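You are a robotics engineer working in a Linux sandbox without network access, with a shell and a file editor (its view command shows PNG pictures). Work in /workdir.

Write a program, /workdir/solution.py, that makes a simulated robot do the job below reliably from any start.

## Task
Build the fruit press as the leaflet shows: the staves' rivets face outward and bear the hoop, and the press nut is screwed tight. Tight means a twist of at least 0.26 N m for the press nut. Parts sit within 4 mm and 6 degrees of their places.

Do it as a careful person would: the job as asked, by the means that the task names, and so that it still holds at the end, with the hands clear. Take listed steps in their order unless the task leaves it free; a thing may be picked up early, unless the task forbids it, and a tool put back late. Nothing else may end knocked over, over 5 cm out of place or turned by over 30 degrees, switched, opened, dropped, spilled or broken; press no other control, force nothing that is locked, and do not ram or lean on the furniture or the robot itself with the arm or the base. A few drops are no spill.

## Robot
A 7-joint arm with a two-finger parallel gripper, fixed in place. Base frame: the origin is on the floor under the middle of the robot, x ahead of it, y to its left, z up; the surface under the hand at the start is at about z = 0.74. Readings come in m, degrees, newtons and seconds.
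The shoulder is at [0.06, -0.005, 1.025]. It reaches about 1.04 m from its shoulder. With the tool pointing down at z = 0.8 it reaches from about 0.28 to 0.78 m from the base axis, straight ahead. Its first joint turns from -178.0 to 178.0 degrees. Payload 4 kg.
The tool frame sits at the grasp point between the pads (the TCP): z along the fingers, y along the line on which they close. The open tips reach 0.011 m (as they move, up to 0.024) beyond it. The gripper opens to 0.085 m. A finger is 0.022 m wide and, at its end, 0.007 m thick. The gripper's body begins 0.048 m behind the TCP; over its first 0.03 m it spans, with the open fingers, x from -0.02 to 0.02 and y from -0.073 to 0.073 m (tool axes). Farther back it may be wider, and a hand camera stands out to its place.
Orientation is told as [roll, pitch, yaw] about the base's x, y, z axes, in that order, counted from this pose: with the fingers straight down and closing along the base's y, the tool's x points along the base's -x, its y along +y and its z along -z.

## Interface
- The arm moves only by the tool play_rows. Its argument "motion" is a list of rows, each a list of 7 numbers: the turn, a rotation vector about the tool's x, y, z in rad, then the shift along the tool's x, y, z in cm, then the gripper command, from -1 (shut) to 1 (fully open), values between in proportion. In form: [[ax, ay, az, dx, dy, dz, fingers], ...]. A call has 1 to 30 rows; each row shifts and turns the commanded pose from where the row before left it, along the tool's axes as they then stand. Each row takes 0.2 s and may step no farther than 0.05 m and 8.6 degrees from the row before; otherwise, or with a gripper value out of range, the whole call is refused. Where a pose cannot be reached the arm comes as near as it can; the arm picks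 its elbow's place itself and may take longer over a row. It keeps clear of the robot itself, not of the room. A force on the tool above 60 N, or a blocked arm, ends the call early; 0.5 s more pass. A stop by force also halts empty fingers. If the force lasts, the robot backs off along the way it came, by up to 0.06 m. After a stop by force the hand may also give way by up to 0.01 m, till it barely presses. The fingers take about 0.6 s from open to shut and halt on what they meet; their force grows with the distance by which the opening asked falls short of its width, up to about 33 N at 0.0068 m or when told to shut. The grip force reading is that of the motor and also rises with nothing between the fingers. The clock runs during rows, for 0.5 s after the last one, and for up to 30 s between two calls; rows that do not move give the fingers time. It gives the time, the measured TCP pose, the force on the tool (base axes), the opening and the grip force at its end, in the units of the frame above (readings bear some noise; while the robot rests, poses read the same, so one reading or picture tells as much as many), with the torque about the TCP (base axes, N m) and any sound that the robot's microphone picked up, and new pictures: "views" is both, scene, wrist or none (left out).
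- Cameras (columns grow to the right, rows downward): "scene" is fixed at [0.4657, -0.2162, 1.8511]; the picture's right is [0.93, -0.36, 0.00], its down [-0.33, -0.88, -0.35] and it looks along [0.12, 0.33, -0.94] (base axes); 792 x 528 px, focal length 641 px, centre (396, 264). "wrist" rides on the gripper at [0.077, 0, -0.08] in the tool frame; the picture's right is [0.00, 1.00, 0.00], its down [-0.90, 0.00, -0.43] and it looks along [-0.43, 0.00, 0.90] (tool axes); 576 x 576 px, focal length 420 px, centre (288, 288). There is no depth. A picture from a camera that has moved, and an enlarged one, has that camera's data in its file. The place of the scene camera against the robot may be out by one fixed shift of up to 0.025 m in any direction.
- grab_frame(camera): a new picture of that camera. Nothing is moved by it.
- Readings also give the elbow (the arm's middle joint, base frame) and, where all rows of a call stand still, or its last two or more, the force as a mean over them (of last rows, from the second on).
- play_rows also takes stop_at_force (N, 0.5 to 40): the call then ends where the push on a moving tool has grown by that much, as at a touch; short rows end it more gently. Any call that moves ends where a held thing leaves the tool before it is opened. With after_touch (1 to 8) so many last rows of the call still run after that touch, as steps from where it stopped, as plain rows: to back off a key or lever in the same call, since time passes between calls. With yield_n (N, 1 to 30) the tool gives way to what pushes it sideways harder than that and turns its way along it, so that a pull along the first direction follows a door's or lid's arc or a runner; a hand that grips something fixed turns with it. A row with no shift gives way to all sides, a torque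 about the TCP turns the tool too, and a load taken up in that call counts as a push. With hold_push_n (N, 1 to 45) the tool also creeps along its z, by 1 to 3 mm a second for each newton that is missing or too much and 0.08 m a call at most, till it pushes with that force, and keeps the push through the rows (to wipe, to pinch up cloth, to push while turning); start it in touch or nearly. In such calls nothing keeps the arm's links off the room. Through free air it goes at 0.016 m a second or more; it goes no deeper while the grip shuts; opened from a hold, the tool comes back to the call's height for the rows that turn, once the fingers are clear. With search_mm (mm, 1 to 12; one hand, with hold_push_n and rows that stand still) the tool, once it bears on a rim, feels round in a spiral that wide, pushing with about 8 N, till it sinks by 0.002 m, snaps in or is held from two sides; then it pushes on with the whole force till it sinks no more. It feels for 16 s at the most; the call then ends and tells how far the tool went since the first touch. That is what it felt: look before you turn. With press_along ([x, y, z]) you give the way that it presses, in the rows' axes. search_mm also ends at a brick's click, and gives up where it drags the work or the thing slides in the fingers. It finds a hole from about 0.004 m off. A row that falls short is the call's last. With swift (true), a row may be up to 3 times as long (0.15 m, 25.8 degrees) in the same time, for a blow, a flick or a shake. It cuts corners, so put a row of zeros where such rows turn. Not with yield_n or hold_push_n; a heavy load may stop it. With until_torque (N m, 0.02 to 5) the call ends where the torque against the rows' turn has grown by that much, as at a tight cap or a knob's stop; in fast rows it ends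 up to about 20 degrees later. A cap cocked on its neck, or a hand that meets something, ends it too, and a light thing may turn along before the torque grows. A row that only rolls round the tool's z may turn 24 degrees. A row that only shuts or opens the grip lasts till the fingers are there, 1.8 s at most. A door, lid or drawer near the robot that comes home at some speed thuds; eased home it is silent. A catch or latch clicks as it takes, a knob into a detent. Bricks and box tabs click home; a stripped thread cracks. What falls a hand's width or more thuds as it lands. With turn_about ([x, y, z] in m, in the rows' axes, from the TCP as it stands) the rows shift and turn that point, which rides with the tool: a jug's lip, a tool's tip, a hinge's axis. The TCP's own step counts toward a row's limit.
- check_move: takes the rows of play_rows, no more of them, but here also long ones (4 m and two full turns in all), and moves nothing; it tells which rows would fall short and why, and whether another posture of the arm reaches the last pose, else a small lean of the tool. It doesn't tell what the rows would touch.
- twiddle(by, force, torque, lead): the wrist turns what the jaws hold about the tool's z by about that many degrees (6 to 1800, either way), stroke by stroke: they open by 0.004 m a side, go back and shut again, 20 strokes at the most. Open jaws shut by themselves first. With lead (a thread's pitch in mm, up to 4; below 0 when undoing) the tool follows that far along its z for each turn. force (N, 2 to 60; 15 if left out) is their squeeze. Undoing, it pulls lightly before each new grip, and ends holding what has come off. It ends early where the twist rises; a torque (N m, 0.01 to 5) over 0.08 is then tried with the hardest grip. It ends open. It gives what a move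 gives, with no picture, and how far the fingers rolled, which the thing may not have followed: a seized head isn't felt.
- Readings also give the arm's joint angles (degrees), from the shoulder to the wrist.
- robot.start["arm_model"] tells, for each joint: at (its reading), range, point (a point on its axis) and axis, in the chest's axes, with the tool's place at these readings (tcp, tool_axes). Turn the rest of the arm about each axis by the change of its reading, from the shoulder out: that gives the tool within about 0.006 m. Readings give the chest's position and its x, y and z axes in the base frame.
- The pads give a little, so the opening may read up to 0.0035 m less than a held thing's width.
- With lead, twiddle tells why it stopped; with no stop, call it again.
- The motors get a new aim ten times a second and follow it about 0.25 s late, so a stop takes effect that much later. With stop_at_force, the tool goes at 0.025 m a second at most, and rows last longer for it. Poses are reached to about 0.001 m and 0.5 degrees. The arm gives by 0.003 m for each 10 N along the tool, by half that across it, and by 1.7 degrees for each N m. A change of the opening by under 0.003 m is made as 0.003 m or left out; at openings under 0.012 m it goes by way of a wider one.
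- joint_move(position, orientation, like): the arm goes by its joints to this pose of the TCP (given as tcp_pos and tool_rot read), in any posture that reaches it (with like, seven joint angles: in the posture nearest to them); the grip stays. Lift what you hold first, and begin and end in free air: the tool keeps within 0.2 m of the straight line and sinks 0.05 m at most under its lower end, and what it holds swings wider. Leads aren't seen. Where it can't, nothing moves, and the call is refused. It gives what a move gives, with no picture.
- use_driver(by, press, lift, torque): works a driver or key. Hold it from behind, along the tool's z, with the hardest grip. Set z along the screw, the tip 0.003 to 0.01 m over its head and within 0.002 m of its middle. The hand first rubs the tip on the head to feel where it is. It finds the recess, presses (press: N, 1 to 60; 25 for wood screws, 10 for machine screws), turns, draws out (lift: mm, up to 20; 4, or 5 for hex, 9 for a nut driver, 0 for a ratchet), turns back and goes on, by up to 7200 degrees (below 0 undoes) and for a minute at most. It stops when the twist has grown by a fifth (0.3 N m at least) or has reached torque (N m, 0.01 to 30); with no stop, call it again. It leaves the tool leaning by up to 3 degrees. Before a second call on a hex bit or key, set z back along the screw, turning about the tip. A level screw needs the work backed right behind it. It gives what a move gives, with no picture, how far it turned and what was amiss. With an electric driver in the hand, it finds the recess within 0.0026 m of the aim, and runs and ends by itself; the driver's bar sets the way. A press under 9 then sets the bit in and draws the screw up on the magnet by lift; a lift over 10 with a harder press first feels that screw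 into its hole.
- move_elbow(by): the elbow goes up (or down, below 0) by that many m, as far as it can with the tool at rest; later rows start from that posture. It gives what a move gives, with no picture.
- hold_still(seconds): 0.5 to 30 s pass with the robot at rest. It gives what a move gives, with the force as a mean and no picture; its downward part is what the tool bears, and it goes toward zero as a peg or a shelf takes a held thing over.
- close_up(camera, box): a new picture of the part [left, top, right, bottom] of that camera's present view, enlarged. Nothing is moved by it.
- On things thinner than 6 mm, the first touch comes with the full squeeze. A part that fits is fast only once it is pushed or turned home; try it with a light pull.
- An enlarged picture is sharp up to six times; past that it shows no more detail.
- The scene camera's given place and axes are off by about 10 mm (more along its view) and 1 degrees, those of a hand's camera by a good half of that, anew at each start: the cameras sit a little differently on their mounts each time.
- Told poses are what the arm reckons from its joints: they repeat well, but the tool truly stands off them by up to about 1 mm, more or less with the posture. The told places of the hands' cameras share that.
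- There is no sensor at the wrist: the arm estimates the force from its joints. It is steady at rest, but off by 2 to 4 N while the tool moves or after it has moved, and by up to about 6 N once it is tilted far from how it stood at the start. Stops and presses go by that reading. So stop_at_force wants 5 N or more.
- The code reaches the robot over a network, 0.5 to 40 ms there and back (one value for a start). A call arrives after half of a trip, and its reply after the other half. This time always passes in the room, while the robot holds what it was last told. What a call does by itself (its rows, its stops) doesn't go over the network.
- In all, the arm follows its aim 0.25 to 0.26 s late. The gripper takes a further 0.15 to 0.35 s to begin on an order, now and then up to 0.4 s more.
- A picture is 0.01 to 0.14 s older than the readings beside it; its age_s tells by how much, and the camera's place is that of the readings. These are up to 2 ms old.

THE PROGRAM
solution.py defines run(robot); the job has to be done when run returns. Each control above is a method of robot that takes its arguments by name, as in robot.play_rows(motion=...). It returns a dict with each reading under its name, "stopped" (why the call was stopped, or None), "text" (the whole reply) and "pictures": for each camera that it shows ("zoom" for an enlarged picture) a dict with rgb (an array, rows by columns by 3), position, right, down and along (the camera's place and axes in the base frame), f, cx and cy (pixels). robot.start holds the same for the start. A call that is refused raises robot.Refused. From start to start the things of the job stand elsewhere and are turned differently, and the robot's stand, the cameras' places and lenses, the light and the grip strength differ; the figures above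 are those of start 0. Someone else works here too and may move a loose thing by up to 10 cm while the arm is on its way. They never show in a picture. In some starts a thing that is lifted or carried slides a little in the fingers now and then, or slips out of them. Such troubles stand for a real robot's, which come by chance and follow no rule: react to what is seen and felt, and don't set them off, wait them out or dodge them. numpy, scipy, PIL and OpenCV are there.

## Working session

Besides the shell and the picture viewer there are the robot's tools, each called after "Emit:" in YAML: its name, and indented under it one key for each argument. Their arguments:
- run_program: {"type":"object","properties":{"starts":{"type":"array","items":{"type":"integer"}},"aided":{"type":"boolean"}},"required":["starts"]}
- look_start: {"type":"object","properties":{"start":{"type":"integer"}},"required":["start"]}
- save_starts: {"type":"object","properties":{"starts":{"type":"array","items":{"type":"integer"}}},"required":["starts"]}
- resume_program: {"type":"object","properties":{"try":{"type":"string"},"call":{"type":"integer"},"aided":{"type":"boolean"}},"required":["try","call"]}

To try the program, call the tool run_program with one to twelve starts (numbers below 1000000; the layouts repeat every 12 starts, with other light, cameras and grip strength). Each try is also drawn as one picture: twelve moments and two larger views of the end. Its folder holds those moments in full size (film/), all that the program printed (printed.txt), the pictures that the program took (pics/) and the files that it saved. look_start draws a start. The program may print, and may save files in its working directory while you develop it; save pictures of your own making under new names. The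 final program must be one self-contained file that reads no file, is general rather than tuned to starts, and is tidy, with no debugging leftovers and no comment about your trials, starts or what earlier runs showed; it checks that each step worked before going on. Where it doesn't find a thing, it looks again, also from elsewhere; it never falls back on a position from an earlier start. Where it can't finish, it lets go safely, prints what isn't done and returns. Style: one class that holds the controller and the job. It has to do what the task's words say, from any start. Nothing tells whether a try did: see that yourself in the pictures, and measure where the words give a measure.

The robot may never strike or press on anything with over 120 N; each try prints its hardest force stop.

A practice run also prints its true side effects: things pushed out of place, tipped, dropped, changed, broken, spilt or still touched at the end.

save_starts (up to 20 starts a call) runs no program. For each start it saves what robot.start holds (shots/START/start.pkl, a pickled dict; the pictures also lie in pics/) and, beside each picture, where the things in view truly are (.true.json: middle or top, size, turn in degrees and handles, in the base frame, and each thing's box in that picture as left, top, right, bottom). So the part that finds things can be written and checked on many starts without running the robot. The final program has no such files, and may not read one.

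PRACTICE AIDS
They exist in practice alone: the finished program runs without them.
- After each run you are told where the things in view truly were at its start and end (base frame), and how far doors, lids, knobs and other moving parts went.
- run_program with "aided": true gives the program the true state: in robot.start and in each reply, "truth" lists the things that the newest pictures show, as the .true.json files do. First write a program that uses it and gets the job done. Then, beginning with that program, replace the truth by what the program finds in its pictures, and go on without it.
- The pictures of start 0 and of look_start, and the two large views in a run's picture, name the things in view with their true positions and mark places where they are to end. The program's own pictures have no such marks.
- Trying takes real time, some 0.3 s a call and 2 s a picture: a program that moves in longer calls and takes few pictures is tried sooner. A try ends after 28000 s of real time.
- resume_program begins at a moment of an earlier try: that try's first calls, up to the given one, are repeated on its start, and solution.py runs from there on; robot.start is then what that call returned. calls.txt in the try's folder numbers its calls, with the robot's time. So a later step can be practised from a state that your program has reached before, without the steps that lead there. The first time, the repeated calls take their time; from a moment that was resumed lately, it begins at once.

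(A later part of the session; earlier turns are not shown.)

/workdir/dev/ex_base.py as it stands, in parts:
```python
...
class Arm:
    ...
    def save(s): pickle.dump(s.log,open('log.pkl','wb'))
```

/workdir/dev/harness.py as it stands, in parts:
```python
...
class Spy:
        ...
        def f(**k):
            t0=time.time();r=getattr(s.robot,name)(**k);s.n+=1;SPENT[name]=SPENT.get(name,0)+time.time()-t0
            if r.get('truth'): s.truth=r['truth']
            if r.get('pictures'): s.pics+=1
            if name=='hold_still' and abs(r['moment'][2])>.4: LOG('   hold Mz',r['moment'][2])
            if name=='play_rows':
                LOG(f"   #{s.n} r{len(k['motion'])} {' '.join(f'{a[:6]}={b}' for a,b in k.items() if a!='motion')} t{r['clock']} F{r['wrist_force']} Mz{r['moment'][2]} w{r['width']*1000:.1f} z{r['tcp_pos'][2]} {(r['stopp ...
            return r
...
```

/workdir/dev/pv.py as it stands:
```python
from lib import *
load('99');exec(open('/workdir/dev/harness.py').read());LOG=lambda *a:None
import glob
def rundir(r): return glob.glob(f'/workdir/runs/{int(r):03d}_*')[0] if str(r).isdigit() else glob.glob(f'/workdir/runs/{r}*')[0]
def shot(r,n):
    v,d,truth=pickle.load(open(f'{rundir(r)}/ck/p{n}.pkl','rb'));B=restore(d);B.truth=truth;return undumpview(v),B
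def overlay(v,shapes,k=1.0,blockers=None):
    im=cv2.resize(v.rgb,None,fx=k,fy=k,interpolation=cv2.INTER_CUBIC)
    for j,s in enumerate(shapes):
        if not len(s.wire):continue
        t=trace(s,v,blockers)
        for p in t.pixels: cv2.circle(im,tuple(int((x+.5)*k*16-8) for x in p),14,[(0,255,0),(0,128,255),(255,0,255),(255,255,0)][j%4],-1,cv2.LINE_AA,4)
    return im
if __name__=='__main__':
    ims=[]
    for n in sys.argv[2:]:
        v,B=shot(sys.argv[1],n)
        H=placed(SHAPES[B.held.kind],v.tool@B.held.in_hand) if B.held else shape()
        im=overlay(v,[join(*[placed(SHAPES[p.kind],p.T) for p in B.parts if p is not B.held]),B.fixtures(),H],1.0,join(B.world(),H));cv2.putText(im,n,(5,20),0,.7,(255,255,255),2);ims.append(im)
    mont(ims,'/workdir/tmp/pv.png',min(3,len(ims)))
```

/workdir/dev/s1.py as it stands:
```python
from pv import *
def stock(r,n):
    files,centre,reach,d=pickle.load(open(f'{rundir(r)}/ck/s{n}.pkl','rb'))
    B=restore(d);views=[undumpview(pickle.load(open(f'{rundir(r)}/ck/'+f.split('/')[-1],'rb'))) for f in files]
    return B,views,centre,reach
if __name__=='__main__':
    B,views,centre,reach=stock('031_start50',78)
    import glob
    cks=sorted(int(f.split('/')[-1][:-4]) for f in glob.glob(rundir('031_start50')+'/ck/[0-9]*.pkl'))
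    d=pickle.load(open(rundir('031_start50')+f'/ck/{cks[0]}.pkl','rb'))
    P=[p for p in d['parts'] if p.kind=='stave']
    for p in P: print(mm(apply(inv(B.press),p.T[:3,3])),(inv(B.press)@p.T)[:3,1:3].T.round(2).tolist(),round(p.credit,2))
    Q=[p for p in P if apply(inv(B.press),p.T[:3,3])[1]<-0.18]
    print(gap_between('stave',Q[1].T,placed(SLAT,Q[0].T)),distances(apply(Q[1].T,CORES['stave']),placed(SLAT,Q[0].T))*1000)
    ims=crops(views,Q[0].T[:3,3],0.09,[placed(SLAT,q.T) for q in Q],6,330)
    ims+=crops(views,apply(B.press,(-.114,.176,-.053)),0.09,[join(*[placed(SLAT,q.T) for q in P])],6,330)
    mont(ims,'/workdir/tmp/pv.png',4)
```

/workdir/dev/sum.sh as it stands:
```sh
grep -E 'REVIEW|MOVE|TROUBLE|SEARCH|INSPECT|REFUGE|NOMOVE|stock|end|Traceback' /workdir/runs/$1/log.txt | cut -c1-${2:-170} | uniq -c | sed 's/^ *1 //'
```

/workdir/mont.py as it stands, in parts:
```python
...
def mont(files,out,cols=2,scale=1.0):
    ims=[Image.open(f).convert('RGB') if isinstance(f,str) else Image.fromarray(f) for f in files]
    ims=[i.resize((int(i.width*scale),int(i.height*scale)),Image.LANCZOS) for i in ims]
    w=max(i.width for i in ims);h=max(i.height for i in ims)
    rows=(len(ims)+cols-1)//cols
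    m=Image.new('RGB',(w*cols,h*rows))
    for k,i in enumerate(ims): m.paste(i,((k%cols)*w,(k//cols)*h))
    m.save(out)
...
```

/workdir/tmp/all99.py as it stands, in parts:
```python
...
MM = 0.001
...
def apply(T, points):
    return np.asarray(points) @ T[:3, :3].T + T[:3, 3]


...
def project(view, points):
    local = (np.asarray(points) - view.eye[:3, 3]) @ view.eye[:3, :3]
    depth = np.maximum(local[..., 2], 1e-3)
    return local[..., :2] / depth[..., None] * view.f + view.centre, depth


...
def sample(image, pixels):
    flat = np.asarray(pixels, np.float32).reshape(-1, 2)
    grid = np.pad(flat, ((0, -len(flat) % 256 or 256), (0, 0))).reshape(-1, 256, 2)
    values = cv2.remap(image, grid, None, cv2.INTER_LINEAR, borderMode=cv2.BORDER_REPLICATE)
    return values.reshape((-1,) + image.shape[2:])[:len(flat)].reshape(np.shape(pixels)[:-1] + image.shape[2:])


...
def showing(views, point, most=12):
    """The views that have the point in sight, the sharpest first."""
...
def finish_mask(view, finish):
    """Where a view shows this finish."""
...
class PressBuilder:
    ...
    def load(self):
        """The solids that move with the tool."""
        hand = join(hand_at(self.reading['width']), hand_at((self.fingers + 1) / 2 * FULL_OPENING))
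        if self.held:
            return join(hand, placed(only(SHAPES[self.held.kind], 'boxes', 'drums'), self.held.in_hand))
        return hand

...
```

```bash
cd /workdir; sh dev/sum.sh 041_start1204 150 | cut -c1-150 | head -90
```

```text
  stock s78 22 views; new [('block', 0.8, [46, -187, -52], 1, 0), ('stave', 0.73, [-241, -183, -14], 1, 0), ('drain', 0.72, [-464, 24, -26], 1, 0), ('
MOVE drain tube>press firm c1.7 w26 g7 l30/30 sure True to [0.0, -0.0, 20.5] from [-463.5, 23.8, -26.1]
MOVE stave>press firm c1.8 w9 g7 l15/15 sure True to [-36.1, -49.8, 33.0] from [-454.3, 128.9, -13.9]
MOVE stave>press firm c1.0 w30 g7 l15/15 sure True to [36.1, -49.8, 33.0] from [-241.3, -183.4, -14.5]
MOVE stave>rack firm c2.7 w30 g7 l25/60 sure False to [-273.0, 95.0, -3.0] from [-298.5, -142.6, -49.3]
INSPECT [ 0. -5. -5.  0.] [-272.5, 101.1, -3.5]
MOVE stave>rack firm c1.7 w30 g7 l8/15 sure False to [-273.0, 5.0, -3.0] from [-272.6, 100.8, -3.5]
INSPECT [ 0. -5. -5.  0.] [-273.1, 4.1, -3.0]
MOVE stave>press firm c0.9 w30 g7 l15/15 sure True to [-58.5, 19.0, 33.0] from [-273.1, 5.0, -3.0]
MOVE stave>rack firm c2.4 w30 g7 l26/60 sure False to [-329.0, 95.0, -3.0] from [-286.0, -71.1, -49.3]
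INSPECT [ 0. -5. -5.  0.] [-329.1, 95.2, -3.1]
MOVE stave>rack firm c1.5 w30 g7 l15/15 sure False to [-273.0, 5.0, -3.0] from [-329.0, 94.8, -3.1]
INSPECT [ 0. -5. -5.  0.] [-273.1, 4.8, -3.1]
MOVE stave>press firm c0.9 w30 g7 l15/15 sure True to [58.5, 19.0, 33.0] from [-272.7, 6.0, -3.1]
MOVE stave>rack firm c4.0 w30 g7 l30/60 sure False to [-329.0, 95.0, -3.0] from [-391.3, -163.2, -53.9]
TROUBLE 417 RuntimeError('the stave has slipped out of the fingers')
SEARCH stave 0 [-392.2, -163.5, -9.0]
  stock s435 6 views; new [] lacking {'stave': 2, 'plate': 1}
SEARCH stave 1 [-392.2, -163.5, -9.0]
  stock s462 9 views; new [('stave', 0.69, [-393, -161, -54], 0, 0)] lacking {'stave': 1, 'plate': 1}
MOVE stave>rack firm c4.1 w30 g7 l30/60 sure False to [-329.0, 95.0, -3.0] from [-393.2, -161.2, -53.9]
INSPECT [ 0. -5. -5.  0.] [-328.7, 95.3, -3.0]
MOVE stave>rack firm c1.7 w30 g7 l15/15 sure False to [-273.0, 5.0, -3.0] from [-328.8, 94.2, -3.0]
INSPECT [ 0. -5. -5.  0.] [-273.3, 4.3, -3.1]
MOVE stave>press firm c1.3 w30 g7 l0/0 sure True to [0.0, 61.5, 33.0] from [-273.1, 5.3, -3.1]
MOVE stave>flat firm c1.4 w30 g7 l17/0 sure True to [220.0, -80.0, -50.5] from [-405.5, 78.6, -27.2]
TROUBLE 600 RuntimeError('the stave does not go in')
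REFUGE flat [220.0, -80.0, -50.5]
TROUBLE 607 RuntimeError('the stave does not go in')
REFUGE flat [220.0, -60.0, -50.5]
TROUBLE 614 RuntimeError('the stave does not go in')
REFUGE flat [240.0, -60.0, -50.5]
TROUBLE 622 RuntimeError('the stave does not go in')
REFUGE flat [240.0, -60.0, -50.5]
TROUBLE 629 RuntimeError('the stave does not go in')
REFUGE flat [200.0, -60.0, -50.5]
TROUBLE 632 RuntimeError('the stave has slid too far in the fingers')
REFUGE flat [200.0, -60.0, -42.7]
TROUBLE 639 RuntimeError('the stave does not go in')
REFUGE flat [180.0, -60.0, -42.6]
TROUBLE 647 RuntimeError('the stave does not go in')
SEARCH stave 0 [180.0, -60.6, -18.6]
  stock s669 6 views; new [] lacking {'stave': 2, 'plate': 1}
SEARCH stave 1 [180.0, -60.6, -18.6]
  stock s696 9 views; new [] lacking {'stave': 2, 'plate': 1}
SEARCH stave 2 [180.0, -60.6, -18.6]
  stock s763 22 views; new [('stave', 0.38, [-34, -179, -53], 0, 0), ('stave', 0.4, [-90, -186, -27], 0, 0)] lacking {'stave': 2, 'plate': 1}
SEARCH stave 0 [-362.7, 35.7, -48.7]
  stock s782 6 views; new [] lacking {'stave': 2, 'plate': 1}
SEARCH stave 1 [-362.7, 35.7, -48.7]
  stock s809 9 views; new [] lacking {'stave': 2, 'plate': 1}
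SEARCH stave 2 [-362.7, 35.7, -48.7]
  stock s877 22 views; new [('stave', 0.8, [-363, 36, -49], 0, 0), ('stave', 0.44, [-363, 35, -41], 0, 0), ('stave', 0.43, [-180, 2, -38], 0, 0), ('st
MOVE stave>flat firm c1.5 w30 g7 l0/4 sure False to [300.0, -60.0, -46.1] from [-180.2, 2.1, -37.6]
MOVE stave>rack firm c2.5 w30 g7 l26/60 sure False to [-329.0, 95.0, -3.0] from [300.3, -59.9, -49.2]
TROUBLE 908 RuntimeError('the stave has slipped out of the fingers')
SEARCH stave 0 [316.3, -23.0, 166.0]
  stock s926 6 views; new [] lacking {'stave': 1}
SEARCH stave 1 [316.3, -23.0, 166.0]
  stock s953 9 views; new [] lacking {'stave': 1, 'plate': 1}
SEARCH stave 2 [316.3, -23.0, 166.0]
  stock s1020 22 views; new [('stave', 0.72, [-363, 36, -49], 0, 0), ('stave', 0.41, [-30, -188, -6], 0, 0), ('stave', 0.45, [-1, -207, 17], 0, 0), ('
SEARCH plate 0 [190.4, -80.0, -41.4]
  stock s1038 6 views; new [] lacking {'stave': 1, 'plate': 1}
SEARCH plate 1 [190.4, -80.0, -41.4]
  stock s1065 9 views; new [] lacking {'stave': 2, 'plate': 1}
SEARCH plate 2 [190.4, -80.0, -41.4]
  stock s1132 22 views; new [('stave', 0.43, [-159, -71, -53], 1, 0), ('stave', 0.39, [275, -178, -49], 0, 0), ('plate', 0.38, [190, -80, -42], 1, 0),
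MOVE stave>rack firm c3.4 w9 g7 l32/60 sure False to [-329.0, 95.0, -3.0] from [274.6, -177.6, -49.1]
TROUBLE 1142 RuntimeError('the fingers did not close on the stave as they should')
SEARCH stave 0 [274.5, -177.6, -49.2]
  stock s1160 6 views; new [] lacking {'stave': 1, 'plate': 1}
SEARCH stave 1 [274.5, -177.6, -49.2]
  stock s1187 9 views; new [] lacking {'stave': 1, 'plate': 1}
SEARCH stave 2 [274.5, -177.6, -49.2]
  stock s1254 22 views; new [('stave', 0.39, [271, -171, -43], 0, 0), ('stave', 0.4, [359, -180, -12], 0, 0), ('stave', 0.57, [129, -194, 36], 0, 0)] 
SEARCH plate 0 [190.2, -80.4, -41.6]
  stock s1272 6 views; new [] lacking {'stave': 2, 'plate': 1}
SEARCH plate 1 [190.2, -80.4, -41.6]
  stock s1299 9 views; new [] lacking {'stave': 3, 'plate': 1}
SEARCH plate 2 [190.2, -80.4, -41.6]
  stock s1366 22 views; new [('plate', 0.42, [190, -80, -42], 1, 0), ('stave', 0.55, [163, -50, -37], 1, 0), ('stave', 0.41, [230, -169, -44], 0, 0), 
MOVE stave>rack firm c3.0 w9 g7 l30/60 sure False to [-329.0, 95.0, -3.0] from [229.6, -169.3, -43.6]
TROUBLE 1369 RuntimeError('the stave is not where it was')
SEARCH stave 0 [229.6, -169.3, -43.6]
  stock s1387 6 views; new [] lacking {'stave': 2, 'plate': 1}
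SEARCH stave 1 [229.6, -169.3, -43.6]
  stock s1414 9 views; new [] lacking {'stave': 3, 'plate': 1}
SEARCH stave 2 [229.6, -169.3, -43.6]
  stock s1482 22 views; new [('stave', 0.47, [-160, -71, -54], 1, 0), ('stave', 0.46, [121, -170, -54], 1, 0), ('stave', 0.42, [-288, -172, -56], 0, 0
```

```bash
cd /workdir/dev && sh ../dev/sum.sh 041_start1204 900 2>/dev/null | head -1; cd /workdir; sh dev/sum.sh 041_start1204 900 | head -1; cd dev; python3 - <<'E'
from s1 import *
B,views,centre,reach=stock('041_start1204',78)
print(B.grey,np.exp(B.grey)-20)
ims=[]
for v in views[6:14:2]:
    ims.append(cv2.resize(v.rgb,(330,330)))
for v in views[6:14:2]:
    m=finish_mask(v,'pale wood');ims.append(cv2.resize(np.dstack([m*255]*3),(330,330)))
mont(ims,'/workdir/tmp/pv.png',4)
for r in ('040_start88','041_start1203','041_start1202'):
    n=min(int(f.split('/s')[-1][:-4]) for f in glob.glob(rundir(r)+'/ck/s*.pkl'))
    B2=stock(r,n)[0];print(r,np.exp(B2.grey)-20)
E
```

```text
  stock s78 22 views; new [('block', 0.8, [46, -187, -52], 1, 0), ('stave', 0.73, [-241, -183, -14], 1, 0), ('drain', 0.72, [-464, 24, -26], 1, 0), ('thrus', 0.7, [512, -72, -63], 1, 0), ('press', 0.7, [404, 30, -43], 1, 0), ('washe', 0.66, [379, -75, -49], 1, 0), ('stave', 0.66, [-159, -70, -49], 1, 0), ('stave', 0.62, [-298, -143, -49], 0, 0), ('stave', 0.59, [-454, 129, -14], 1, 0), ('hoop', 0.59, [216, 127, -49], 1, 0), ('stave', 0.56, [-391, -163, -54], 0, 0), ('stave', 0.61, [-406, 79, -27], 1, 0), ('block', 0.8, [-403, 139, -39], 1, 0), ('stave', 0.55, [-362, 36, -49], 0, 0), ('stave', 0.48, [-180, 0, -33], 0, 0), ('stave', 0.4, [-286, -71, -49], 0, 0)] lacking {'stave': 1, 'plate': 1}
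  stock s78 22 views; new [('block', 0.8, [46, -187, -52], 1, 0), ('stave', 0.73, [-241, -183, -14], 1, 0), ('drain', 0.72, [-464, 24, -26], 1, 0), ('thrus', 0.7, [512, -72, -63], 1, 0), ('press', 0.7, [404, 30, -43], 1, 0), ('washe', 0.66, [379, -75, -49], 1, 0), ('stave', 0.66, [-159, -70, -49], 1, 0), ('stave', 0.62, [-298, -143, -49], 0, 0), ('stave', 0.59, [-454, 129, -14], 1, 0), ('hoop', 0.59, [216, 127, -49], 1, 0), ('stave', 0.56, [-391, -163, -54], 0, 0), ('stave', 0.61, [-406, 79, -27], 1, 0), ('block', 0.8, [-403, 139, -39], 1, 0), ('stave', 0.55, [-362, 36, -49], 0, 0), ('stave', 0.48, [-180, 0, -33], 0, 0), ('stave', 0.4, [-286, -71, -49], 0, 0)] lacking {'stave': 1, 'plate': 1}
[5.336447  5.305003  5.1430726] [187.77312 181.34163 151.24112]
040_start88 [133.93509 117.71399  89.71456]
041_start1203 [103.12487  90.92758  71.44123]
041_start1202 [119.32596 109.65564  87.68606]
```

View /workdir/tmp/pv.png

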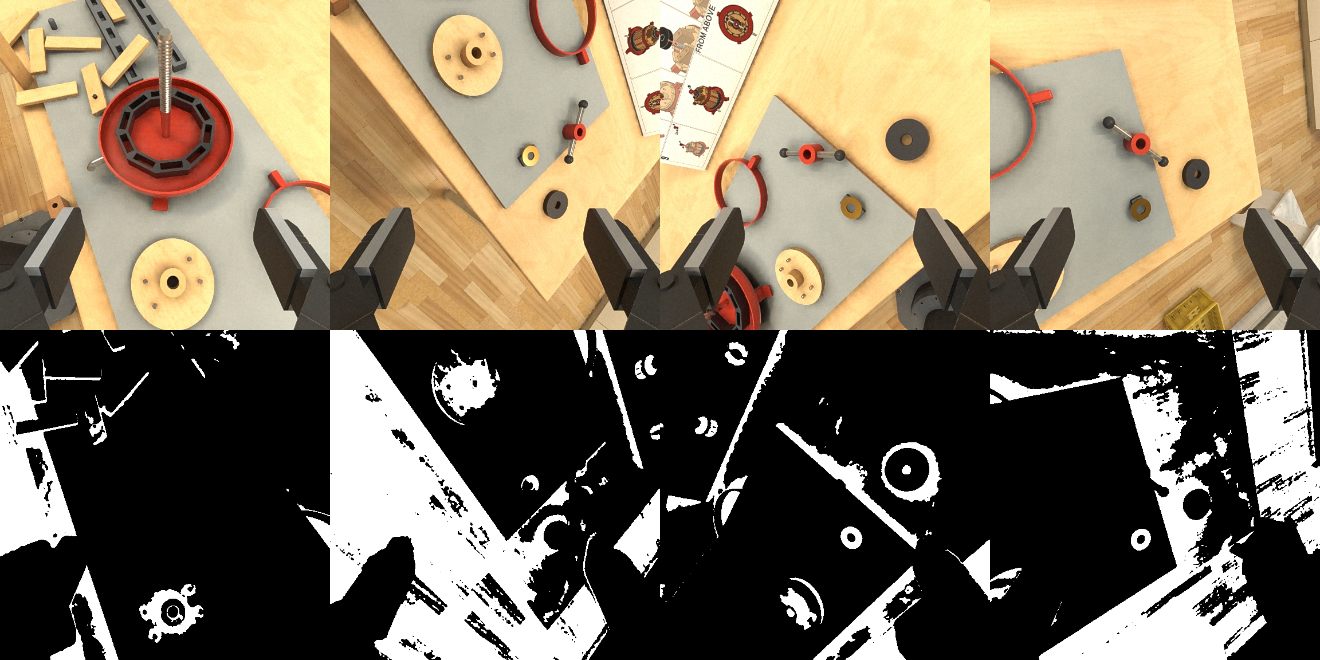

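```bash
cd /workdir/dev && python3 - <<'E'
from s1 import *
for r in ('041_start1204','040_start88'):
    n=min(int(f.split('/s')[-1][:-4]) for f in glob.glob(rundir(r)+'/ck/s*.pkl'))
    B,views,centre,reach=stock(r,n)
    for name,p in (('plate',(190,-124,-46)),('table',(300,230,-69)),('board',(300,0,-58)),('stave',(-298,-150,-45))):
        P=apply(B.press,np.array(p)*MM);out=[]
        for v in showing(views,P,5):
            px=project(v,P[None])[0];out.append(sample(cv2.blur(v.rgb,(3,3)),px)[0].tolist())
        print(r,name,out)
E
ls ../shots | wc -l; ls ../shots | head -50 | tr '\n' ' '
```

```text
041_start1204 plate [[254, 226, 147], [253, 215, 143], [254, 233, 155], [254, 216, 139], [253, 215, 144]]
041_start1204 table [[254, 233, 159], [254, 230, 159], [255, 233, 159], [255, 242, 167], [254, 241, 168]]
041_start1204 board [[221, 216, 195], [187, 185, 165], [199, 196, 178], [193, 190, 171], [203, 201, 181]]
041_start1204 stave [[254, 207, 126], [255, 214, 132], [252, 204, 125], [248, 192, 120], [251, 193, 117]]
040_start88 plate [[216, 155, 90], [193, 140, 86], [209, 151, 89], [205, 148, 86], [212, 154, 92]]
040_start88 table [[206, 150, 89], [217, 160, 98], [218, 160, 96], [224, 166, 102], [213, 157, 95]]
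040_start88 board [[151, 136, 114], [132, 118, 98], [144, 130, 111], [152, 136, 115], [146, 130, 110]]
040_start88 stave [[190, 133, 73], [200, 140, 79], [175, 125, 73], [187, 133, 74], [171, 120, 69]]
12
0 1 10 11 2 3 4 5 6 7 8 9 
```

Emit:
save_starts:
  starts: [2000,2001,2002,2003,2004,2005,2006,2007,2008,2009,2010,2011,2012,2013,2014,2015,2016,2017,2018,1204]

```text
shots/2000: start.pkl, pics/000_scene.true.json, pics/000_wrist.true.json
shots/2001: start.pkl, pics/000_scene.true.json, pics/000_wrist.true.json
shots/2002: start.pkl, pics/000_scene.true.json, pics/000_wrist.true.json
shots/2003: start.pkl, pics/000_scene.true.json, pics/000_wrist.true.json
shots/2004: start.pkl, pics/000_scene.true.json, pics/000_wrist.true.json
shots/2005: start.pkl, pics/000_scene.true.json, pics/000_wrist.true.json
shots/2006: start.pkl, pics/000_scene.true.json, pics/000_wrist.true.json
shots/2007: start.pkl, pics/000_scene.true.json, pics/000_wrist.true.json
shots/2008: start.pkl, pics/000_scene.true.json, pics/000_wrist.true.json
shots/2009: start.pkl, pics/000_scene.true.json, pics/000_wrist.true.json
shots/2010: start.pkl, pics/000_scene.true.json, pics/000_wrist.true.json
shots/2011: start.pkl, pics/000_scene.true.json, pics/000_wrist.true.json
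shots/2012: start.pkl, pics/000_scene.true.json, pics/000_wrist.true.json
shots/2013: start.pkl, pics/000_scene.true.json, pics/000_wrist.true.json
shots/2014: start.pkl, pics/000_scene.true.json, pics/000_wrist.true.json
shots/2015: start.pkl, pics/000_scene.true.json, pics/000_wrist.true.json
shots/2016: start.pkl, pics/000_scene.true.json, pics/000_wrist.true.json
shots/2017: start.pkl, pics/000_scene.true.json, pics/000_wrist.true.json
shots/2018: start.pkl, pics/000_scene.true.json, pics/000_wrist.true.json
shots/1204: start.pkl, pics/000_scene.true.json, pics/000_wrist.true.json
```

```bash
cd /workdir && cat > dev/expo.py <<'E'
import pickle,glob,numpy as np,cv2,sys,os
rows=[]
for d in glob.glob('/workdir/shots/*'):
    n=int(d.split('/')[-1]);s=pickle.load(open(d+'/start.pkl','rb'));row=[n]
    for cam in ('wrist','scene'):
        im=s['pictures'][cam]['rgb'].astype(np.float32);b=cv2.blur(im,(5,5));l=np.log(b+20)
        wood=(l[...,0]-l[...,2]>0.35)&(l[...,1]-l[...,2]>0.22)
        top=wood&(b[...,1]>np.percentile(b[...,1][wood],60))
        g=im[...,1];noise=np.median(np.abs(g-cv2.blur(g,(3,3)))[top])
        grad=np.hypot(cv2.Sobel(g,cv2.CV_32F,1,0),cv2.Sobel(g,cv2.CV_32F,0,1));gb=cv2.GaussianBlur(g,(0,0),2);grad2=np.hypot(cv2.Sobel(gb,cv2.CV_32F,1,0),cv2.Sobel(gb,cv2.CV_32F,0,1))
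        k=grad2>np.percentile(grad2,99.5)
        row+=[*np.median(b[top],0),noise,np.percentile(grad[k],80)/np.percentile(grad2[k],80)]
    rows.append(row)
R=np.array(rows);np.save('/workdir/tmp/expo.npy',R);np.set_printoptions(suppress=True,precision=2,linewidth=160)
print(len(R))
def show(name,v,k=5):
    o=np.argsort(v);print(name,'pct',np.percentile(v,[10,50,90]),'low',[(int(R[i,0]),round(v[i],2)) for i in o[:k]],'high',[(int(R[i,0]),round(v[i],2)) for i in o[::-1][:k]])
for nm,o in (('wrist',1),('scene',6)):
    r,g,b,no,sh=R[:,o:o+5].T.astype(float)
    for name,v in (('G',g),('R/G',r/g),('G/B',g/b),('noise',no),('sharp',sh)): show(nm+' '+name,v)
    print('clipped',(r>250).mean())
E
python3 dev/expo.py | sed 's/np.float64//g'
```

```text
32
wrist G pct [139.29 156.   180.32] low [(7, (132.16)), (2008, (132.96)), (2012, (133.72)), (2013, (139.12)), (9, (140.8))] high [(1204, (223.56)), (2005, (188.12)), (2018, (182.56)), (2011, (180.72)), (2009, (176.72))]
wrist R/G pct [1.27 1.32 1.35] low [(1204, (1.14)), (2014, (1.26)), (11, (1.26)), (2008, (1.27)), (0, (1.28))] high [(2017, (1.41)), (5, (1.36)), (9, (1.36)), (1, (1.35)), (3, (1.35))]
wrist G/B pct [1.54 1.6  1.65] low [(2005, (1.48)), (0, (1.53)), (2011, (1.54)), (4, (1.54)), (1204, (1.54))] high [(2017, (1.7)), (8, (1.66)), (5, (1.66)), (10, (1.65)), (1, (1.65))]
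wrist noise pct [0.67 1.11 1.54] low [(3, (0.56)), (2002, (0.56)), (2015, (0.56)), (9, (0.67)), (2013, (0.67))] high [(1204, (1.56)), (10, (1.56)), (2009, (1.56)), (2018, (1.56)), (2017, (1.44))]
wrist sharp pct [2.14 2.64 3.18] low [(2002, (2.08)), (2015, (2.12)), (6, (2.12)), (3, (2.13)), (2, (2.19))] high [(2000, (3.27)), (4, (3.26)), (2005, (3.24)), (2016, (3.19)), (2009, (3.15))]
clipped 0.03125
scene G pct [123.24 136.02 162.18] low [(2008, (114.88)), (0, (118.4)), (2, (121.4)), (7, (122.92)), (2017, (126.16))] high [(10, (194.16)), (1204, (178.48)), (2009, (175.12)), (6, (162.4)), (2005, (160.16))]
scene R/G pct [1.29 1.33 1.37] low [(2010, (1.25)), (2014, (1.29)), (1204, (1.29)), (6, (1.29)), (2005, (1.3))] high [(2008, (1.45)), (11, (1.42)), (2011, (1.38)), (2016, (1.37)), (7, (1.37))]
scene G/B pct [1.55 1.62 1.68] low [(2005, (1.47)), (6, (1.51)), (2002, (1.55)), (0, (1.55)), (2010, (1.56))] high [(7, (1.75)), (2008, (1.74)), (11, (1.73)), (2000, (1.68)), (8, (1.68))]
scene noise pct [0.79 1.11 1.54] low [(7, (0.67)), (2014, (0.78)), (2003, (0.78)), (11, (0.78)), (2015, (0.89))] high [(1204, (1.89)), (2007, (1.78)), (9, (1.67)), (2009, (1.56)), (2008, (1.44))]
scene sharp pct [2.56 2.82 3.22] low [(2005, (2.47)), (2014, (2.47)), (2001, (2.55)), (3, (2.56)), (2002, (2.58))] high [(10, (3.28)), (1204, (3.28)), (2007, (3.25)), (2004, (3.22)), (9, (3.21))]
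clipped 0.03125
```

Emit:
save_starts:
  starts: [2019,2020,2021,2022,2023,2024,2025,2026,2027,2028,2029,2030,2031,2032,2033,2034,2035,2036,2037,2038]

```text
shots/2019: start.pkl, pics/000_scene.true.json, pics/000_wrist.true.json
shots/2020: start.pkl, pics/000_scene.true.json, pics/000_wrist.true.json
shots/2021: start.pkl, pics/000_scene.true.json, pics/000_wrist.true.json
shots/2022: start.pkl, pics/000_scene.true.json, pics/000_wrist.true.json
shots/2023: start.pkl, pics/000_scene.true.json, pics/000_wrist.true.json
shots/2024: start.pkl, pics/000_scene.true.json, pics/000_wrist.true.json
shots/2025: start.pkl, pics/000_scene.true.json, pics/000_wrist.true.json
shots/2026: start.pkl, pics/000_scene.true.json, pics/000_wrist.true.json
shots/2027: start.pkl, pics/000_scene.true.json, pics/000_wrist.true.json
shots/2028: start.pkl, pics/000_scene.true.json, pics/000_wrist.true.json
shots/2029: start.pkl, pics/000_scene.true.json, pics/000_wrist.true.json
shots/2030: start.pkl, pics/000_scene.true.json, pics/000_wrist.true.json
shots/2031: start.pkl, pics/000_scene.true.json, pics/000_wrist.true.json
shots/2032: start.pkl, pics/000_scene.true.json, pics/000_wrist.true.json
shots/2033: start.pkl, pics/000_scene.true.json, pics/000_wrist.true.json
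shots/2034: start.pkl, pics/000_scene.true.json, pics/000_wrist.true.json
shots/2035: start.pkl, pics/000_scene.true.json, pics/000_wrist.true.json
shots/2036: start.pkl, pics/000_scene.true.json, pics/000_wrist.true.json
shots/2037: start.pkl, pics/000_scene.true.json, pics/000_wrist.true.json
shots/2038: start.pkl, pics/000_scene.true.json, pics/000_wrist.true.json
```

Emit:
save_starts:
  starts: [2039,2040,2041,2042,2043,2044,2045,2046,2047,2048,2049,2050,2051,2052,2053,2054,2055,2056,2057,2058]

```text
shots/2039: start.pkl, pics/000_scene.true.json, pics/000_wrist.true.json
shots/2040: start.pkl, pics/000_scene.true.json, pics/000_wrist.true.json
shots/2041: start.pkl, pics/000_scene.true.json, pics/000_wrist.true.json
shots/2042: start.pkl, pics/000_scene.true.json, pics/000_wrist.true.json
shots/2043: start.pkl, pics/000_scene.true.json, pics/000_wrist.true.json
shots/2044: start.pkl, pics/000_scene.true.json, pics/000_wrist.true.json
shots/2045: start.pkl, pics/000_scene.true.json, pics/000_wrist.true.json
shots/2046: start.pkl, pics/000_scene.true.json, pics/000_wrist.true.json
shots/2047: start.pkl, pics/000_scene.true.json, pics/000_wrist.true.json
shots/2048: start.pkl, pics/000_scene.true.json, pics/000_wrist.true.json
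shots/2049: start.pkl, pics/000_scene.true.json, pics/000_wrist.true.json
shots/2050: start.pkl, pics/000_scene.true.json, pics/000_wrist.true.json
shots/2051: start.pkl, pics/000_scene.true.json, pics/000_wrist.true.json
shots/2052: start.pkl, pics/000_scene.true.json, pics/000_wrist.true.json
shots/2053: start.pkl, pics/000_scene.true.json, pics/000_wrist.true.json
shots/2054: start.pkl, pics/000_scene.true.json, pics/000_wrist.true.json
shots/2055: start.pkl, pics/000_scene.true.json, pics/000_wrist.true.json
shots/2056: start.pkl, pics/000_scene.true.json, pics/000_wrist.true.json
shots/2057: start.pkl, pics/000_scene.true.json, pics/000_wrist.true.json
shots/2058: start.pkl, pics/000_scene.true.json, pics/000_wrist.true.json
```

Emit:
save_starts:
  starts: [2059,2060,2061,2062,2063,2064,2065,2066,2067,2068,2069,2070,2071,2072,2073,2074,2075,2076,2077,2078]

```text
shots/2059: start.pkl, pics/000_scene.true.json, pics/000_wrist.true.json
shots/2060: start.pkl, pics/000_scene.true.json, pics/000_wrist.true.json
shots/2061: start.pkl, pics/000_scene.true.json, pics/000_wrist.true.json
shots/2062: start.pkl, pics/000_scene.true.json, pics/000_wrist.true.json
shots/2063: start.pkl, pics/000_scene.true.json, pics/000_wrist.true.json
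shots/2064: start.pkl, pics/000_scene.true.json, pics/000_wrist.true.json
shots/2065: start.pkl, pics/000_scene.true.json, pics/000_wrist.true.json
shots/2066: start.pkl, pics/000_scene.true.json, pics/000_wrist.true.json
shots/2067: start.pkl, pics/000_scene.true.json, pics/000_wrist.true.json
shots/2068: start.pkl, pics/000_scene.true.json, pics/000_wrist.true.json
shots/2069: start.pkl, pics/000_scene.true.json, pics/000_wrist.true.json
shots/2070: start.pkl, pics/000_scene.true.json, pics/000_wrist.true.json
shots/2071: start.pkl, pics/000_scene.true.json, pics/000_wrist.true.json
shots/2072: start.pkl, pics/000_scene.true.json, pics/000_wrist.true.json
shots/2073: start.pkl, pics/000_scene.true.json, pics/000_wrist.true.json
shots/2074: start.pkl, pics/000_scene.true.json, pics/000_wrist.true.json
shots/2075: start.pkl, pics/000_scene.true.json, pics/000_wrist.true.json
shots/2076: start.pkl, pics/000_scene.true.json, pics/000_wrist.true.json
shots/2077: start.pkl, pics/000_scene.true.json, pics/000_wrist.true.json
shots/2078: start.pkl, pics/000_scene.true.json, pics/000_wrist.true.json
```

Emit:
save_starts:
  starts: [2079,2080,2081,2082,2083,2084,2085,2086,2087,2088,2089,2090,2091,2092,2093,2094,2095,2096,2097,2098]

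```text
shots/2079: start.pkl, pics/000_scene.true.json, pics/000_wrist.true.json
shots/2080: start.pkl, pics/000_scene.true.json, pics/000_wrist.true.json
shots/2081: start.pkl, pics/000_scene.true.json, pics/000_wrist.true.json
shots/2082: start.pkl, pics/000_scene.true.json, pics/000_wrist.true.json
shots/2083: start.pkl, pics/000_scene.true.json, pics/000_wrist.true.json
shots/2084: start.pkl, pics/000_scene.true.json, pics/000_wrist.true.json
shots/2085: start.pkl, pics/000_scene.true.json, pics/000_wrist.true.json
shots/2086: start.pkl, pics/000_scene.true.json, pics/000_wrist.true.json
shots/2087: start.pkl, pics/000_scene.true.json, pics/000_wrist.true.json
shots/2088: start.pkl, pics/000_scene.true.json, pics/000_wrist.true.json
shots/2089: start.pkl, pics/000_scene.true.json, pics/000_wrist.true.json
shots/2090: start.pkl, pics/000_scene.true.json, pics/000_wrist.true.json
shots/2091: start.pkl, pics/000_scene.true.json, pics/000_wrist.true.json
shots/2092: start.pkl, pics/000_scene.true.json, pics/000_wrist.true.json
shots/2093: start.pkl, pics/000_scene.true.json, pics/000_wrist.true.json
shots/2094: start.pkl, pics/000_scene.true.json, pics/000_wrist.true.json
shots/2095: start.pkl, pics/000_scene.true.json, pics/000_wrist.true.json
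shots/2096: start.pkl, pics/000_scene.true.json, pics/000_wrist.true.json
shots/2097: start.pkl, pics/000_scene.true.json, pics/000_wrist.true.json
shots/2098: start.pkl, pics/000_scene.true.json, pics/000_wrist.true.json
```

Emit:
save_starts:
  starts: [2099,2100,2101,2102,2103,2104,2105,2106,2107,2108,2109,2110,2111,2112,2113,2114,2115,2116,2117,2118]

```text
shots/2099: start.pkl, pics/000_scene.true.json, pics/000_wrist.true.json
shots/2100: start.pkl, pics/000_scene.true.json, pics/000_wrist.true.json
shots/2101: start.pkl, pics/000_scene.true.json, pics/000_wrist.true.json
shots/2102: start.pkl, pics/000_scene.true.json, pics/000_wrist.true.json
shots/2103: start.pkl, pics/000_scene.true.json, pics/000_wrist.true.json
shots/2104: start.pkl, pics/000_scene.true.json, pics/000_wrist.true.json
shots/2105: start.pkl, pics/000_scene.true.json, pics/000_wrist.true.json
shots/2106: start.pkl, pics/000_scene.true.json, pics/000_wrist.true.json
shots/2107: start.pkl, pics/000_scene.true.json, pics/000_wrist.true.json
shots/2108: start.pkl, pics/000_scene.true.json, pics/000_wrist.true.json
shots/2109: start.pkl, pics/000_scene.true.json, pics/000_wrist.true.json
shots/2110: start.pkl, pics/000_scene.true.json, pics/000_wrist.true.json
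shots/2111: start.pkl, pics/000_scene.true.json, pics/000_wrist.true.json
shots/2112: start.pkl, pics/000_scene.true.json, pics/000_wrist.true.json
shots/2113: start.pkl, pics/000_scene.true.json, pics/000_wrist.true.json
shots/2114: start.pkl, pics/000_scene.true.json, pics/000_wrist.true.json
shots/2115: start.pkl, pics/000_scene.true.json, pics/000_wrist.true.json
shots/2116: start.pkl, pics/000_scene.true.json, pics/000_wrist.true.json
shots/2117: start.pkl, pics/000_scene.true.json, pics/000_wrist.true.json
shots/2118: start.pkl, pics/000_scene.true.json, pics/000_wrist.true.json
```

Emit:
save_starts:
  starts: [2119,2120,2121,2122,2123,2124,2125,2126,2127,2128,2129,2130,2131,2132,2133,2134,2135,2136,2137,2138]

```text
shots/2119: start.pkl, pics/000_scene.true.json, pics/000_wrist.true.json
shots/2120: start.pkl, pics/000_scene.true.json, pics/000_wrist.true.json
shots/2121: start.pkl, pics/000_scene.true.json, pics/000_wrist.true.json
shots/2122: start.pkl, pics/000_scene.true.json, pics/000_wrist.true.json
shots/2123: start.pkl, pics/000_scene.true.json, pics/000_wrist.true.json
shots/2124: start.pkl, pics/000_scene.true.json, pics/000_wrist.true.json
shots/2125: start.pkl, pics/000_scene.true.json, pics/000_wrist.true.json
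shots/2126: start.pkl, pics/000_scene.true.json, pics/000_wrist.true.json
shots/2127: start.pkl, pics/000_scene.true.json, pics/000_wrist.true.json
shots/2128: start.pkl, pics/000_scene.true.json, pics/000_wrist.true.json
shots/2129: start.pkl, pics/000_scene.true.json, pics/000_wrist.true.json
shots/2130: start.pkl, pics/000_scene.true.json, pics/000_wrist.true.json
shots/2131: start.pkl, pics/000_scene.true.json, pics/000_wrist.true.json
shots/2132: start.pkl, pics/000_scene.true.json, pics/000_wrist.true.json
shots/2133: start.pkl, pics/000_scene.true.json, pics/000_wrist.true.json
shots/2134: start.pkl, pics/000_scene.true.json, pics/000_wrist.true.json
shots/2135: start.pkl, pics/000_scene.true.json, pics/000_wrist.true.json
shots/2136: start.pkl, pics/000_scene.true.json, pics/000_wrist.true.json
shots/2137: start.pkl, pics/000_scene.true.json, pics/000_wrist.true.json
shots/2138: start.pkl, pics/000_scene.true.json, pics/000_wrist.true.json
```

Emit:
save_starts:
  starts: [2139,2140,2141,2142,2143,2144,2145,2146,2147,2148,2149,2150,2151,2152,2153,2154,2155,2156,2157,2158]

```text
shots/2139: start.pkl, pics/000_scene.true.json, pics/000_wrist.true.json
shots/2140: start.pkl, pics/000_scene.true.json, pics/000_wrist.true.json
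shots/2141: start.pkl, pics/000_scene.true.json, pics/000_wrist.true.json
shots/2142: start.pkl, pics/000_scene.true.json, pics/000_wrist.true.json
shots/2143: start.pkl, pics/000_scene.true.json, pics/000_wrist.true.json
shots/2144: start.pkl, pics/000_scene.true.json, pics/000_wrist.true.json
shots/2145: start.pkl, pics/000_scene.true.json, pics/000_wrist.true.json
shots/2146: start.pkl, pics/000_scene.true.json, pics/000_wrist.true.json
shots/2147: start.pkl, pics/000_scene.true.json, pics/000_wrist.true.json
shots/2148: start.pkl, pics/000_scene.true.json, pics/000_wrist.true.json
shots/2149: start.pkl, pics/000_scene.true.json, pics/000_wrist.true.json
shots/2150: start.pkl, pics/000_scene.true.json, pics/000_wrist.true.json
shots/2151: start.pkl, pics/000_scene.true.json, pics/000_wrist.true.json
shots/2152: start.pkl, pics/000_scene.true.json, pics/000_wrist.true.json
shots/2153: start.pkl, pics/000_scene.true.json, pics/000_wrist.true.json
shots/2154: start.pkl, pics/000_scene.true.json, pics/000_wrist.true.json
shots/2155: start.pkl, pics/000_scene.true.json, pics/000_wrist.true.json
shots/2156: start.pkl, pics/000_scene.true.json, pics/000_wrist.true.json
shots/2157: start.pkl, pics/000_scene.true.json, pics/000_wrist.true.json
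shots/2158: start.pkl, pics/000_scene.true.json, pics/000_wrist.true.json
```

```bash
cd /workdir; python3 dev/expo.py | sed 's/np.float64//g'; cd dev; python3 - <<'E'
from s1 import *
out=[]
for d in sorted(glob.glob('/workdir/runs/0[2-4]*_start*')):
    fs=glob.glob(d+'/ck/s*.pkl')
    if not fs: continue
    n=min(int(f.split('/s')[-1][:-4]) for f in fs)
    try: g=np.exp(pickle.load(open(f'{d}/ck/s{n}.pkl','rb'))[3]['grey'])-20
    except Exception as e: continue
    if np.ndim(g): out.append((round(float(g[1])),d.split('/')[-1],round(float(g[0]/g[1]),2),round(float(g[1]/g[2]),2)))
out.sort();print(len(out),out[:5],out[-7:])
E
```

```text
172
wrist G pct [129.46 153.88 180.71] low [(2054, (103.96)), (2093, (110.36)), (2139, (112.84)), (2027, (118.52)), (2042, (119.52))] high [(1204, (223.56)), (2037, (194.88)), (2036, (193.48)), (2023, (189.96)), (2075, (189.4))]
wrist R/G pct [1.27 1.32 1.37] low [(1204, (1.14)), (2062, (1.21)), (2061, (1.22)), (2136, (1.25)), (2102, (1.25))] high [(2084, (1.45)), (2024, (1.43)), (2017, (1.41)), (2129, (1.39)), (2127, (1.38))]
wrist G/B pct [1.53 1.6  1.68] low [(2062, (1.45)), (2075, (1.47)), (2005, (1.48)), (2153, (1.48)), (2083, (1.49))] high [(2132, (1.84)), (2105, (1.8)), (2084, (1.8)), (2137, (1.77)), (2143, (1.73))]
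wrist noise pct [0.67 1.   1.33] low [(2094, (0.56)), (2100, (0.56)), (3, (0.56)), (2035, (0.56)), (2132, (0.56))] high [(10, (1.56)), (1204, (1.56)), (2018, (1.56)), (2079, (1.56)), (2009, (1.56))]
wrist sharp pct [2.08 2.57 3.08] low [(2094, (1.82)), (2158, (1.95)), (2140, (1.96)), (2115, (1.98)), (2129, (1.98))] high [(2125, (3.3)), (2000, (3.27)), (4, (3.26)), (2145, (3.25)), (2005, (3.24))]
clipped 0.029069767441860465
scene G pct [121.41 136.82 161.68] low [(2054, (110.52)), (2056, (113.84)), (2082, (114.12)), (2060, (114.44)), (2069, (114.44))] high [(2145, (205.92)), (2094, (198.6)), (10, (194.16)), (2104, (178.88)), (1204, (178.48))]
scene R/G pct [1.28 1.33 1.37] low [(2096, (1.21)), (2097, (1.22)), (2145, (1.23)), (2068, (1.23)), (2158, (1.24))] high [(2008, (1.45)), (2069, (1.42)), (11, (1.42)), (2056, (1.42)), (2155, (1.42))]
scene G/B pct [1.53 1.6  1.67] low [(2097, (1.46)), (2005, (1.47)), (2062, (1.48)), (2068, (1.49)), (2029, (1.49))] high [(7, (1.75)), (2008, (1.74)), (2048, (1.74)), (11, (1.73)), (2049, (1.72))]
scene noise pct [0.89 1.22 1.66] low [(2132, (0.67)), (7, (0.67)), (2065, (0.67)), (2014, (0.78)), (11, (0.78))] high [(1204, (1.89)), (2024, (1.89)), (2137, (1.89)), (2048, (1.89)), (2106, (1.89))]
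scene sharp pct [2.54 2.85 3.26] low [(2122, (2.42)), (2110, (2.44)), (2080, (2.46)), (2005, (2.47)), (2014, (2.47))] high [(2107, (3.49)), (2062, (3.33)), (2099, (3.33)), (2118, (3.33)), (2108, (3.31))]
clipped 0.01744186046511628
49 [(91, '041_start1203', 1.13, 1.27), (98, '036_start77', 1.13, 1.31), (100, '031_start50', 1.12, 1.22), (103, '036_start73', 1.05, 1.2), (105, '031_start53', 1.13, 1.3)] [(142, '041_start1201', 1.05, 1.22), (145, '036_start75', 1.11, 1.26), (146, '041_start1205', 1.08, 1.23), (149, '040_start87', 1.05, 1.16), (153, '040_start90', 0.9, 1.06), (160, '040_start89', 1.06, 1.23), (181, '041_start1204', 1.04, 1.2)]
```

```bash
cd /workdir && grep -n "\.rgb\|\['rgb'\]" src/*.py dev/harness.py dev/pv.py | cut -c1-170; cat src/34_find.py; sed -n 1,34p src/32_search.py; grep -n "def undumpview" -A6 dev/harness.py dev/pv.py | cut -c1-200
```

```text
src/30_vision.py:6:    light = np.log(picture['rgb'].astype(np.float32) + 20.0)
src/30_vision.py:7:    return Record(rgb=picture['rgb'], light=cv2.GaussianBlur(light, (0, 0), 0.7), f=picture['f'], eye=eye,
src/30_vision.py:8:                  centre=np.array([picture['cx'], picture['cy']]) - 0.5, size=np.array(picture['rgb'].shape[1::-1]),
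src/36_parts.py:63:        found = detector.detect(np.ascontiguousarray(view.rgb[..., 0]))[0]
src/50_class.py:29:                     'size': np.array(picture['rgb'].shape[1::-1])}
dev/harness.py:3:def dumpview(v): return dict(rgb=v.rgb,f=v.f,centre=v.centre,eye=v.eye,tool=getattr(v,'tool',None),hand=vars(v.hand),grey=v.grey)
dev/harness.py:5:    w=make_view(dict(rgb=v['rgb'],f=v['f'],cx=v['centre'][0]+.5,cy=v['centre'][1]+.5),v['eye'],Record(**v['hand']),v['grey']);w.tool=v['tool'];return w
dev/pv.py:8:    im=cv2.resize(v.rgb,None,fx=k,fy=k,interpolation=cv2.INTER_CUBIC)

# ---------------------------------------------------------------- finding things

TABLE_GUESS = 0.74


def red_places(view, z):
    """Middles of the red patches in a view, taken to be at the height z, the largest first."""
    red, green, _ = np.moveaxis(view.light, 2, 0)
    mask = cv2.morphologyEx((red - green > 0.62).astype(np.uint8), cv2.MORPH_CLOSE, np.ones((9, 9), np.uint8))
    _, _, stats, middles = cv2.connectedComponentsWithStats(mask)
    places = [on_level(view, middles[i], z) for i in np.argsort(-stats[:, 4]) if i and stats[i, 4] > 100]
    return [p for p in places if 0.35 < np.hypot(p[0], p[1]) < 0.85][:3]


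def unexplored(press):
    """A lid over all that may stand about before it has been looked at: high beyond the board, low over it."""
    away = heading(press[:3, 3])
    spots = np.array([(x, y) for x in steps(0.45, 0.015) for y in steps(0.7, 0.015)])
    height = np.where(spots[:, 0] > 0.2, 0.3, 0.13) + TABLE
    return shape(cloud=apply(pose(press[:3, 3]) @ turn(Z, away), np.c_[spots, height]))


def hand_mask(view):
    """True where the hand does not cover the picture."""
    if 'free' not in view.maps:
        grid = np.stack(np.meshgrid(np.arange(3, view.size[0], 6), np.arange(3, view.size[1], 6)), -1)
        covered = hidden(view.eye[:3, 3] + 3.0 * rays(view, grid).reshape(-1, 3), view.eye[:3, 3], view.hand, -2 * MM)
        covered = cv2.dilate(covered.reshape(grid.shape[:2]).astype(np.uint8), np.ones((3, 3), np.uint8))
        view.maps['free'] = cv2.resize(1 - covered, tuple(view.size), interpolation=cv2.INTER_NEAREST)
    return view.maps['free']


def edge_field(view, blur):
    """Thinned edges as (cos, sin) of twice their normal's angle, weighted by clearness and spread by blur pixels."""
    if 'edges' not in view.maps:
        smooth = cv2.GaussianBlur(view.light, (0, 0), 0.6)
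        grey = smooth.mean(2, keepdims=True)
        channels = np.concatenate([grey, 1.15 * (smooth - grey)], 2)
        gx, gy = (cv2.Sobel(channels, cv2.CV_32F, *order, scale=0.25) for order in ((1, 0), (0, 1)))
        field = cv2.GaussianBlur(np.stack([dot(gx, gx) - dot(gy, gy), 2 * dot(gx, gy)], -1), (0, 0), 0.7)
        size = np.sqrt(np.hypot(field[..., 0], field[..., 1]))
        angle = np.arctan2(field[..., 1], field[..., 0]) / 2
        grid = np.stack(np.meshgrid(*[np.arange(n, dtype=np.float32) for n in view.size]), -1)
        step = np.stack([np.cos(angle), np.sin(angle)], -1)
        ridge = (size >= sample(size, grid + step)) & (size > sample(size, grid - step))
        clear = np.maximum(size - 1.5 * np.median(size), 0)
        weight = ridge * hand_mask(view) * clear / (clear + 0.03) / np.abs(step).max(-1) / (size ** 2 + 1e-9)
        view.maps['edges'] = (field * weight[..., None]).astype(np.float16)
    blur = max(1, round(blur))
    if blur not in view.maps:
        field = cv2.GaussianBlur(view.maps['edges'].astype(np.float32), (0, 0), blur) * np.float32(2.5 * blur)
        view.maps[blur] = field / np.maximum(np.hypot(field[..., :1], field[..., 1:]), 1)
    return view.maps[blur]


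dev/harness.py:4:def undumpview(v):
dev/harness.py-5-    w=make_view(dict(rgb=v['rgb'],f=v['f'],cx=v['centre'][0]+.5,cy=v['centre'][1]+.5),v['eye'],Record(**v['hand']),v['grey']);w.tool=v['tool'];return w
dev/harness.py-6-class Spy:
dev/harness.py-7-    def __init__(s,robot,n=0): s.robot=robot;s.start=robot.start;s.Refused=robot.Refused;s.n=n;s.pics=0;s.truth=[]
dev/harness.py-8-    def __getattr__(s,name):
dev/harness.py-9-        def f(**k):
dev/harness.py-10-            t0=time.time();r=getattr(s.robot,name)(**k);s.n+=1;SPENT[name]=SPENT.get(name,0)+time.time()-t0
```

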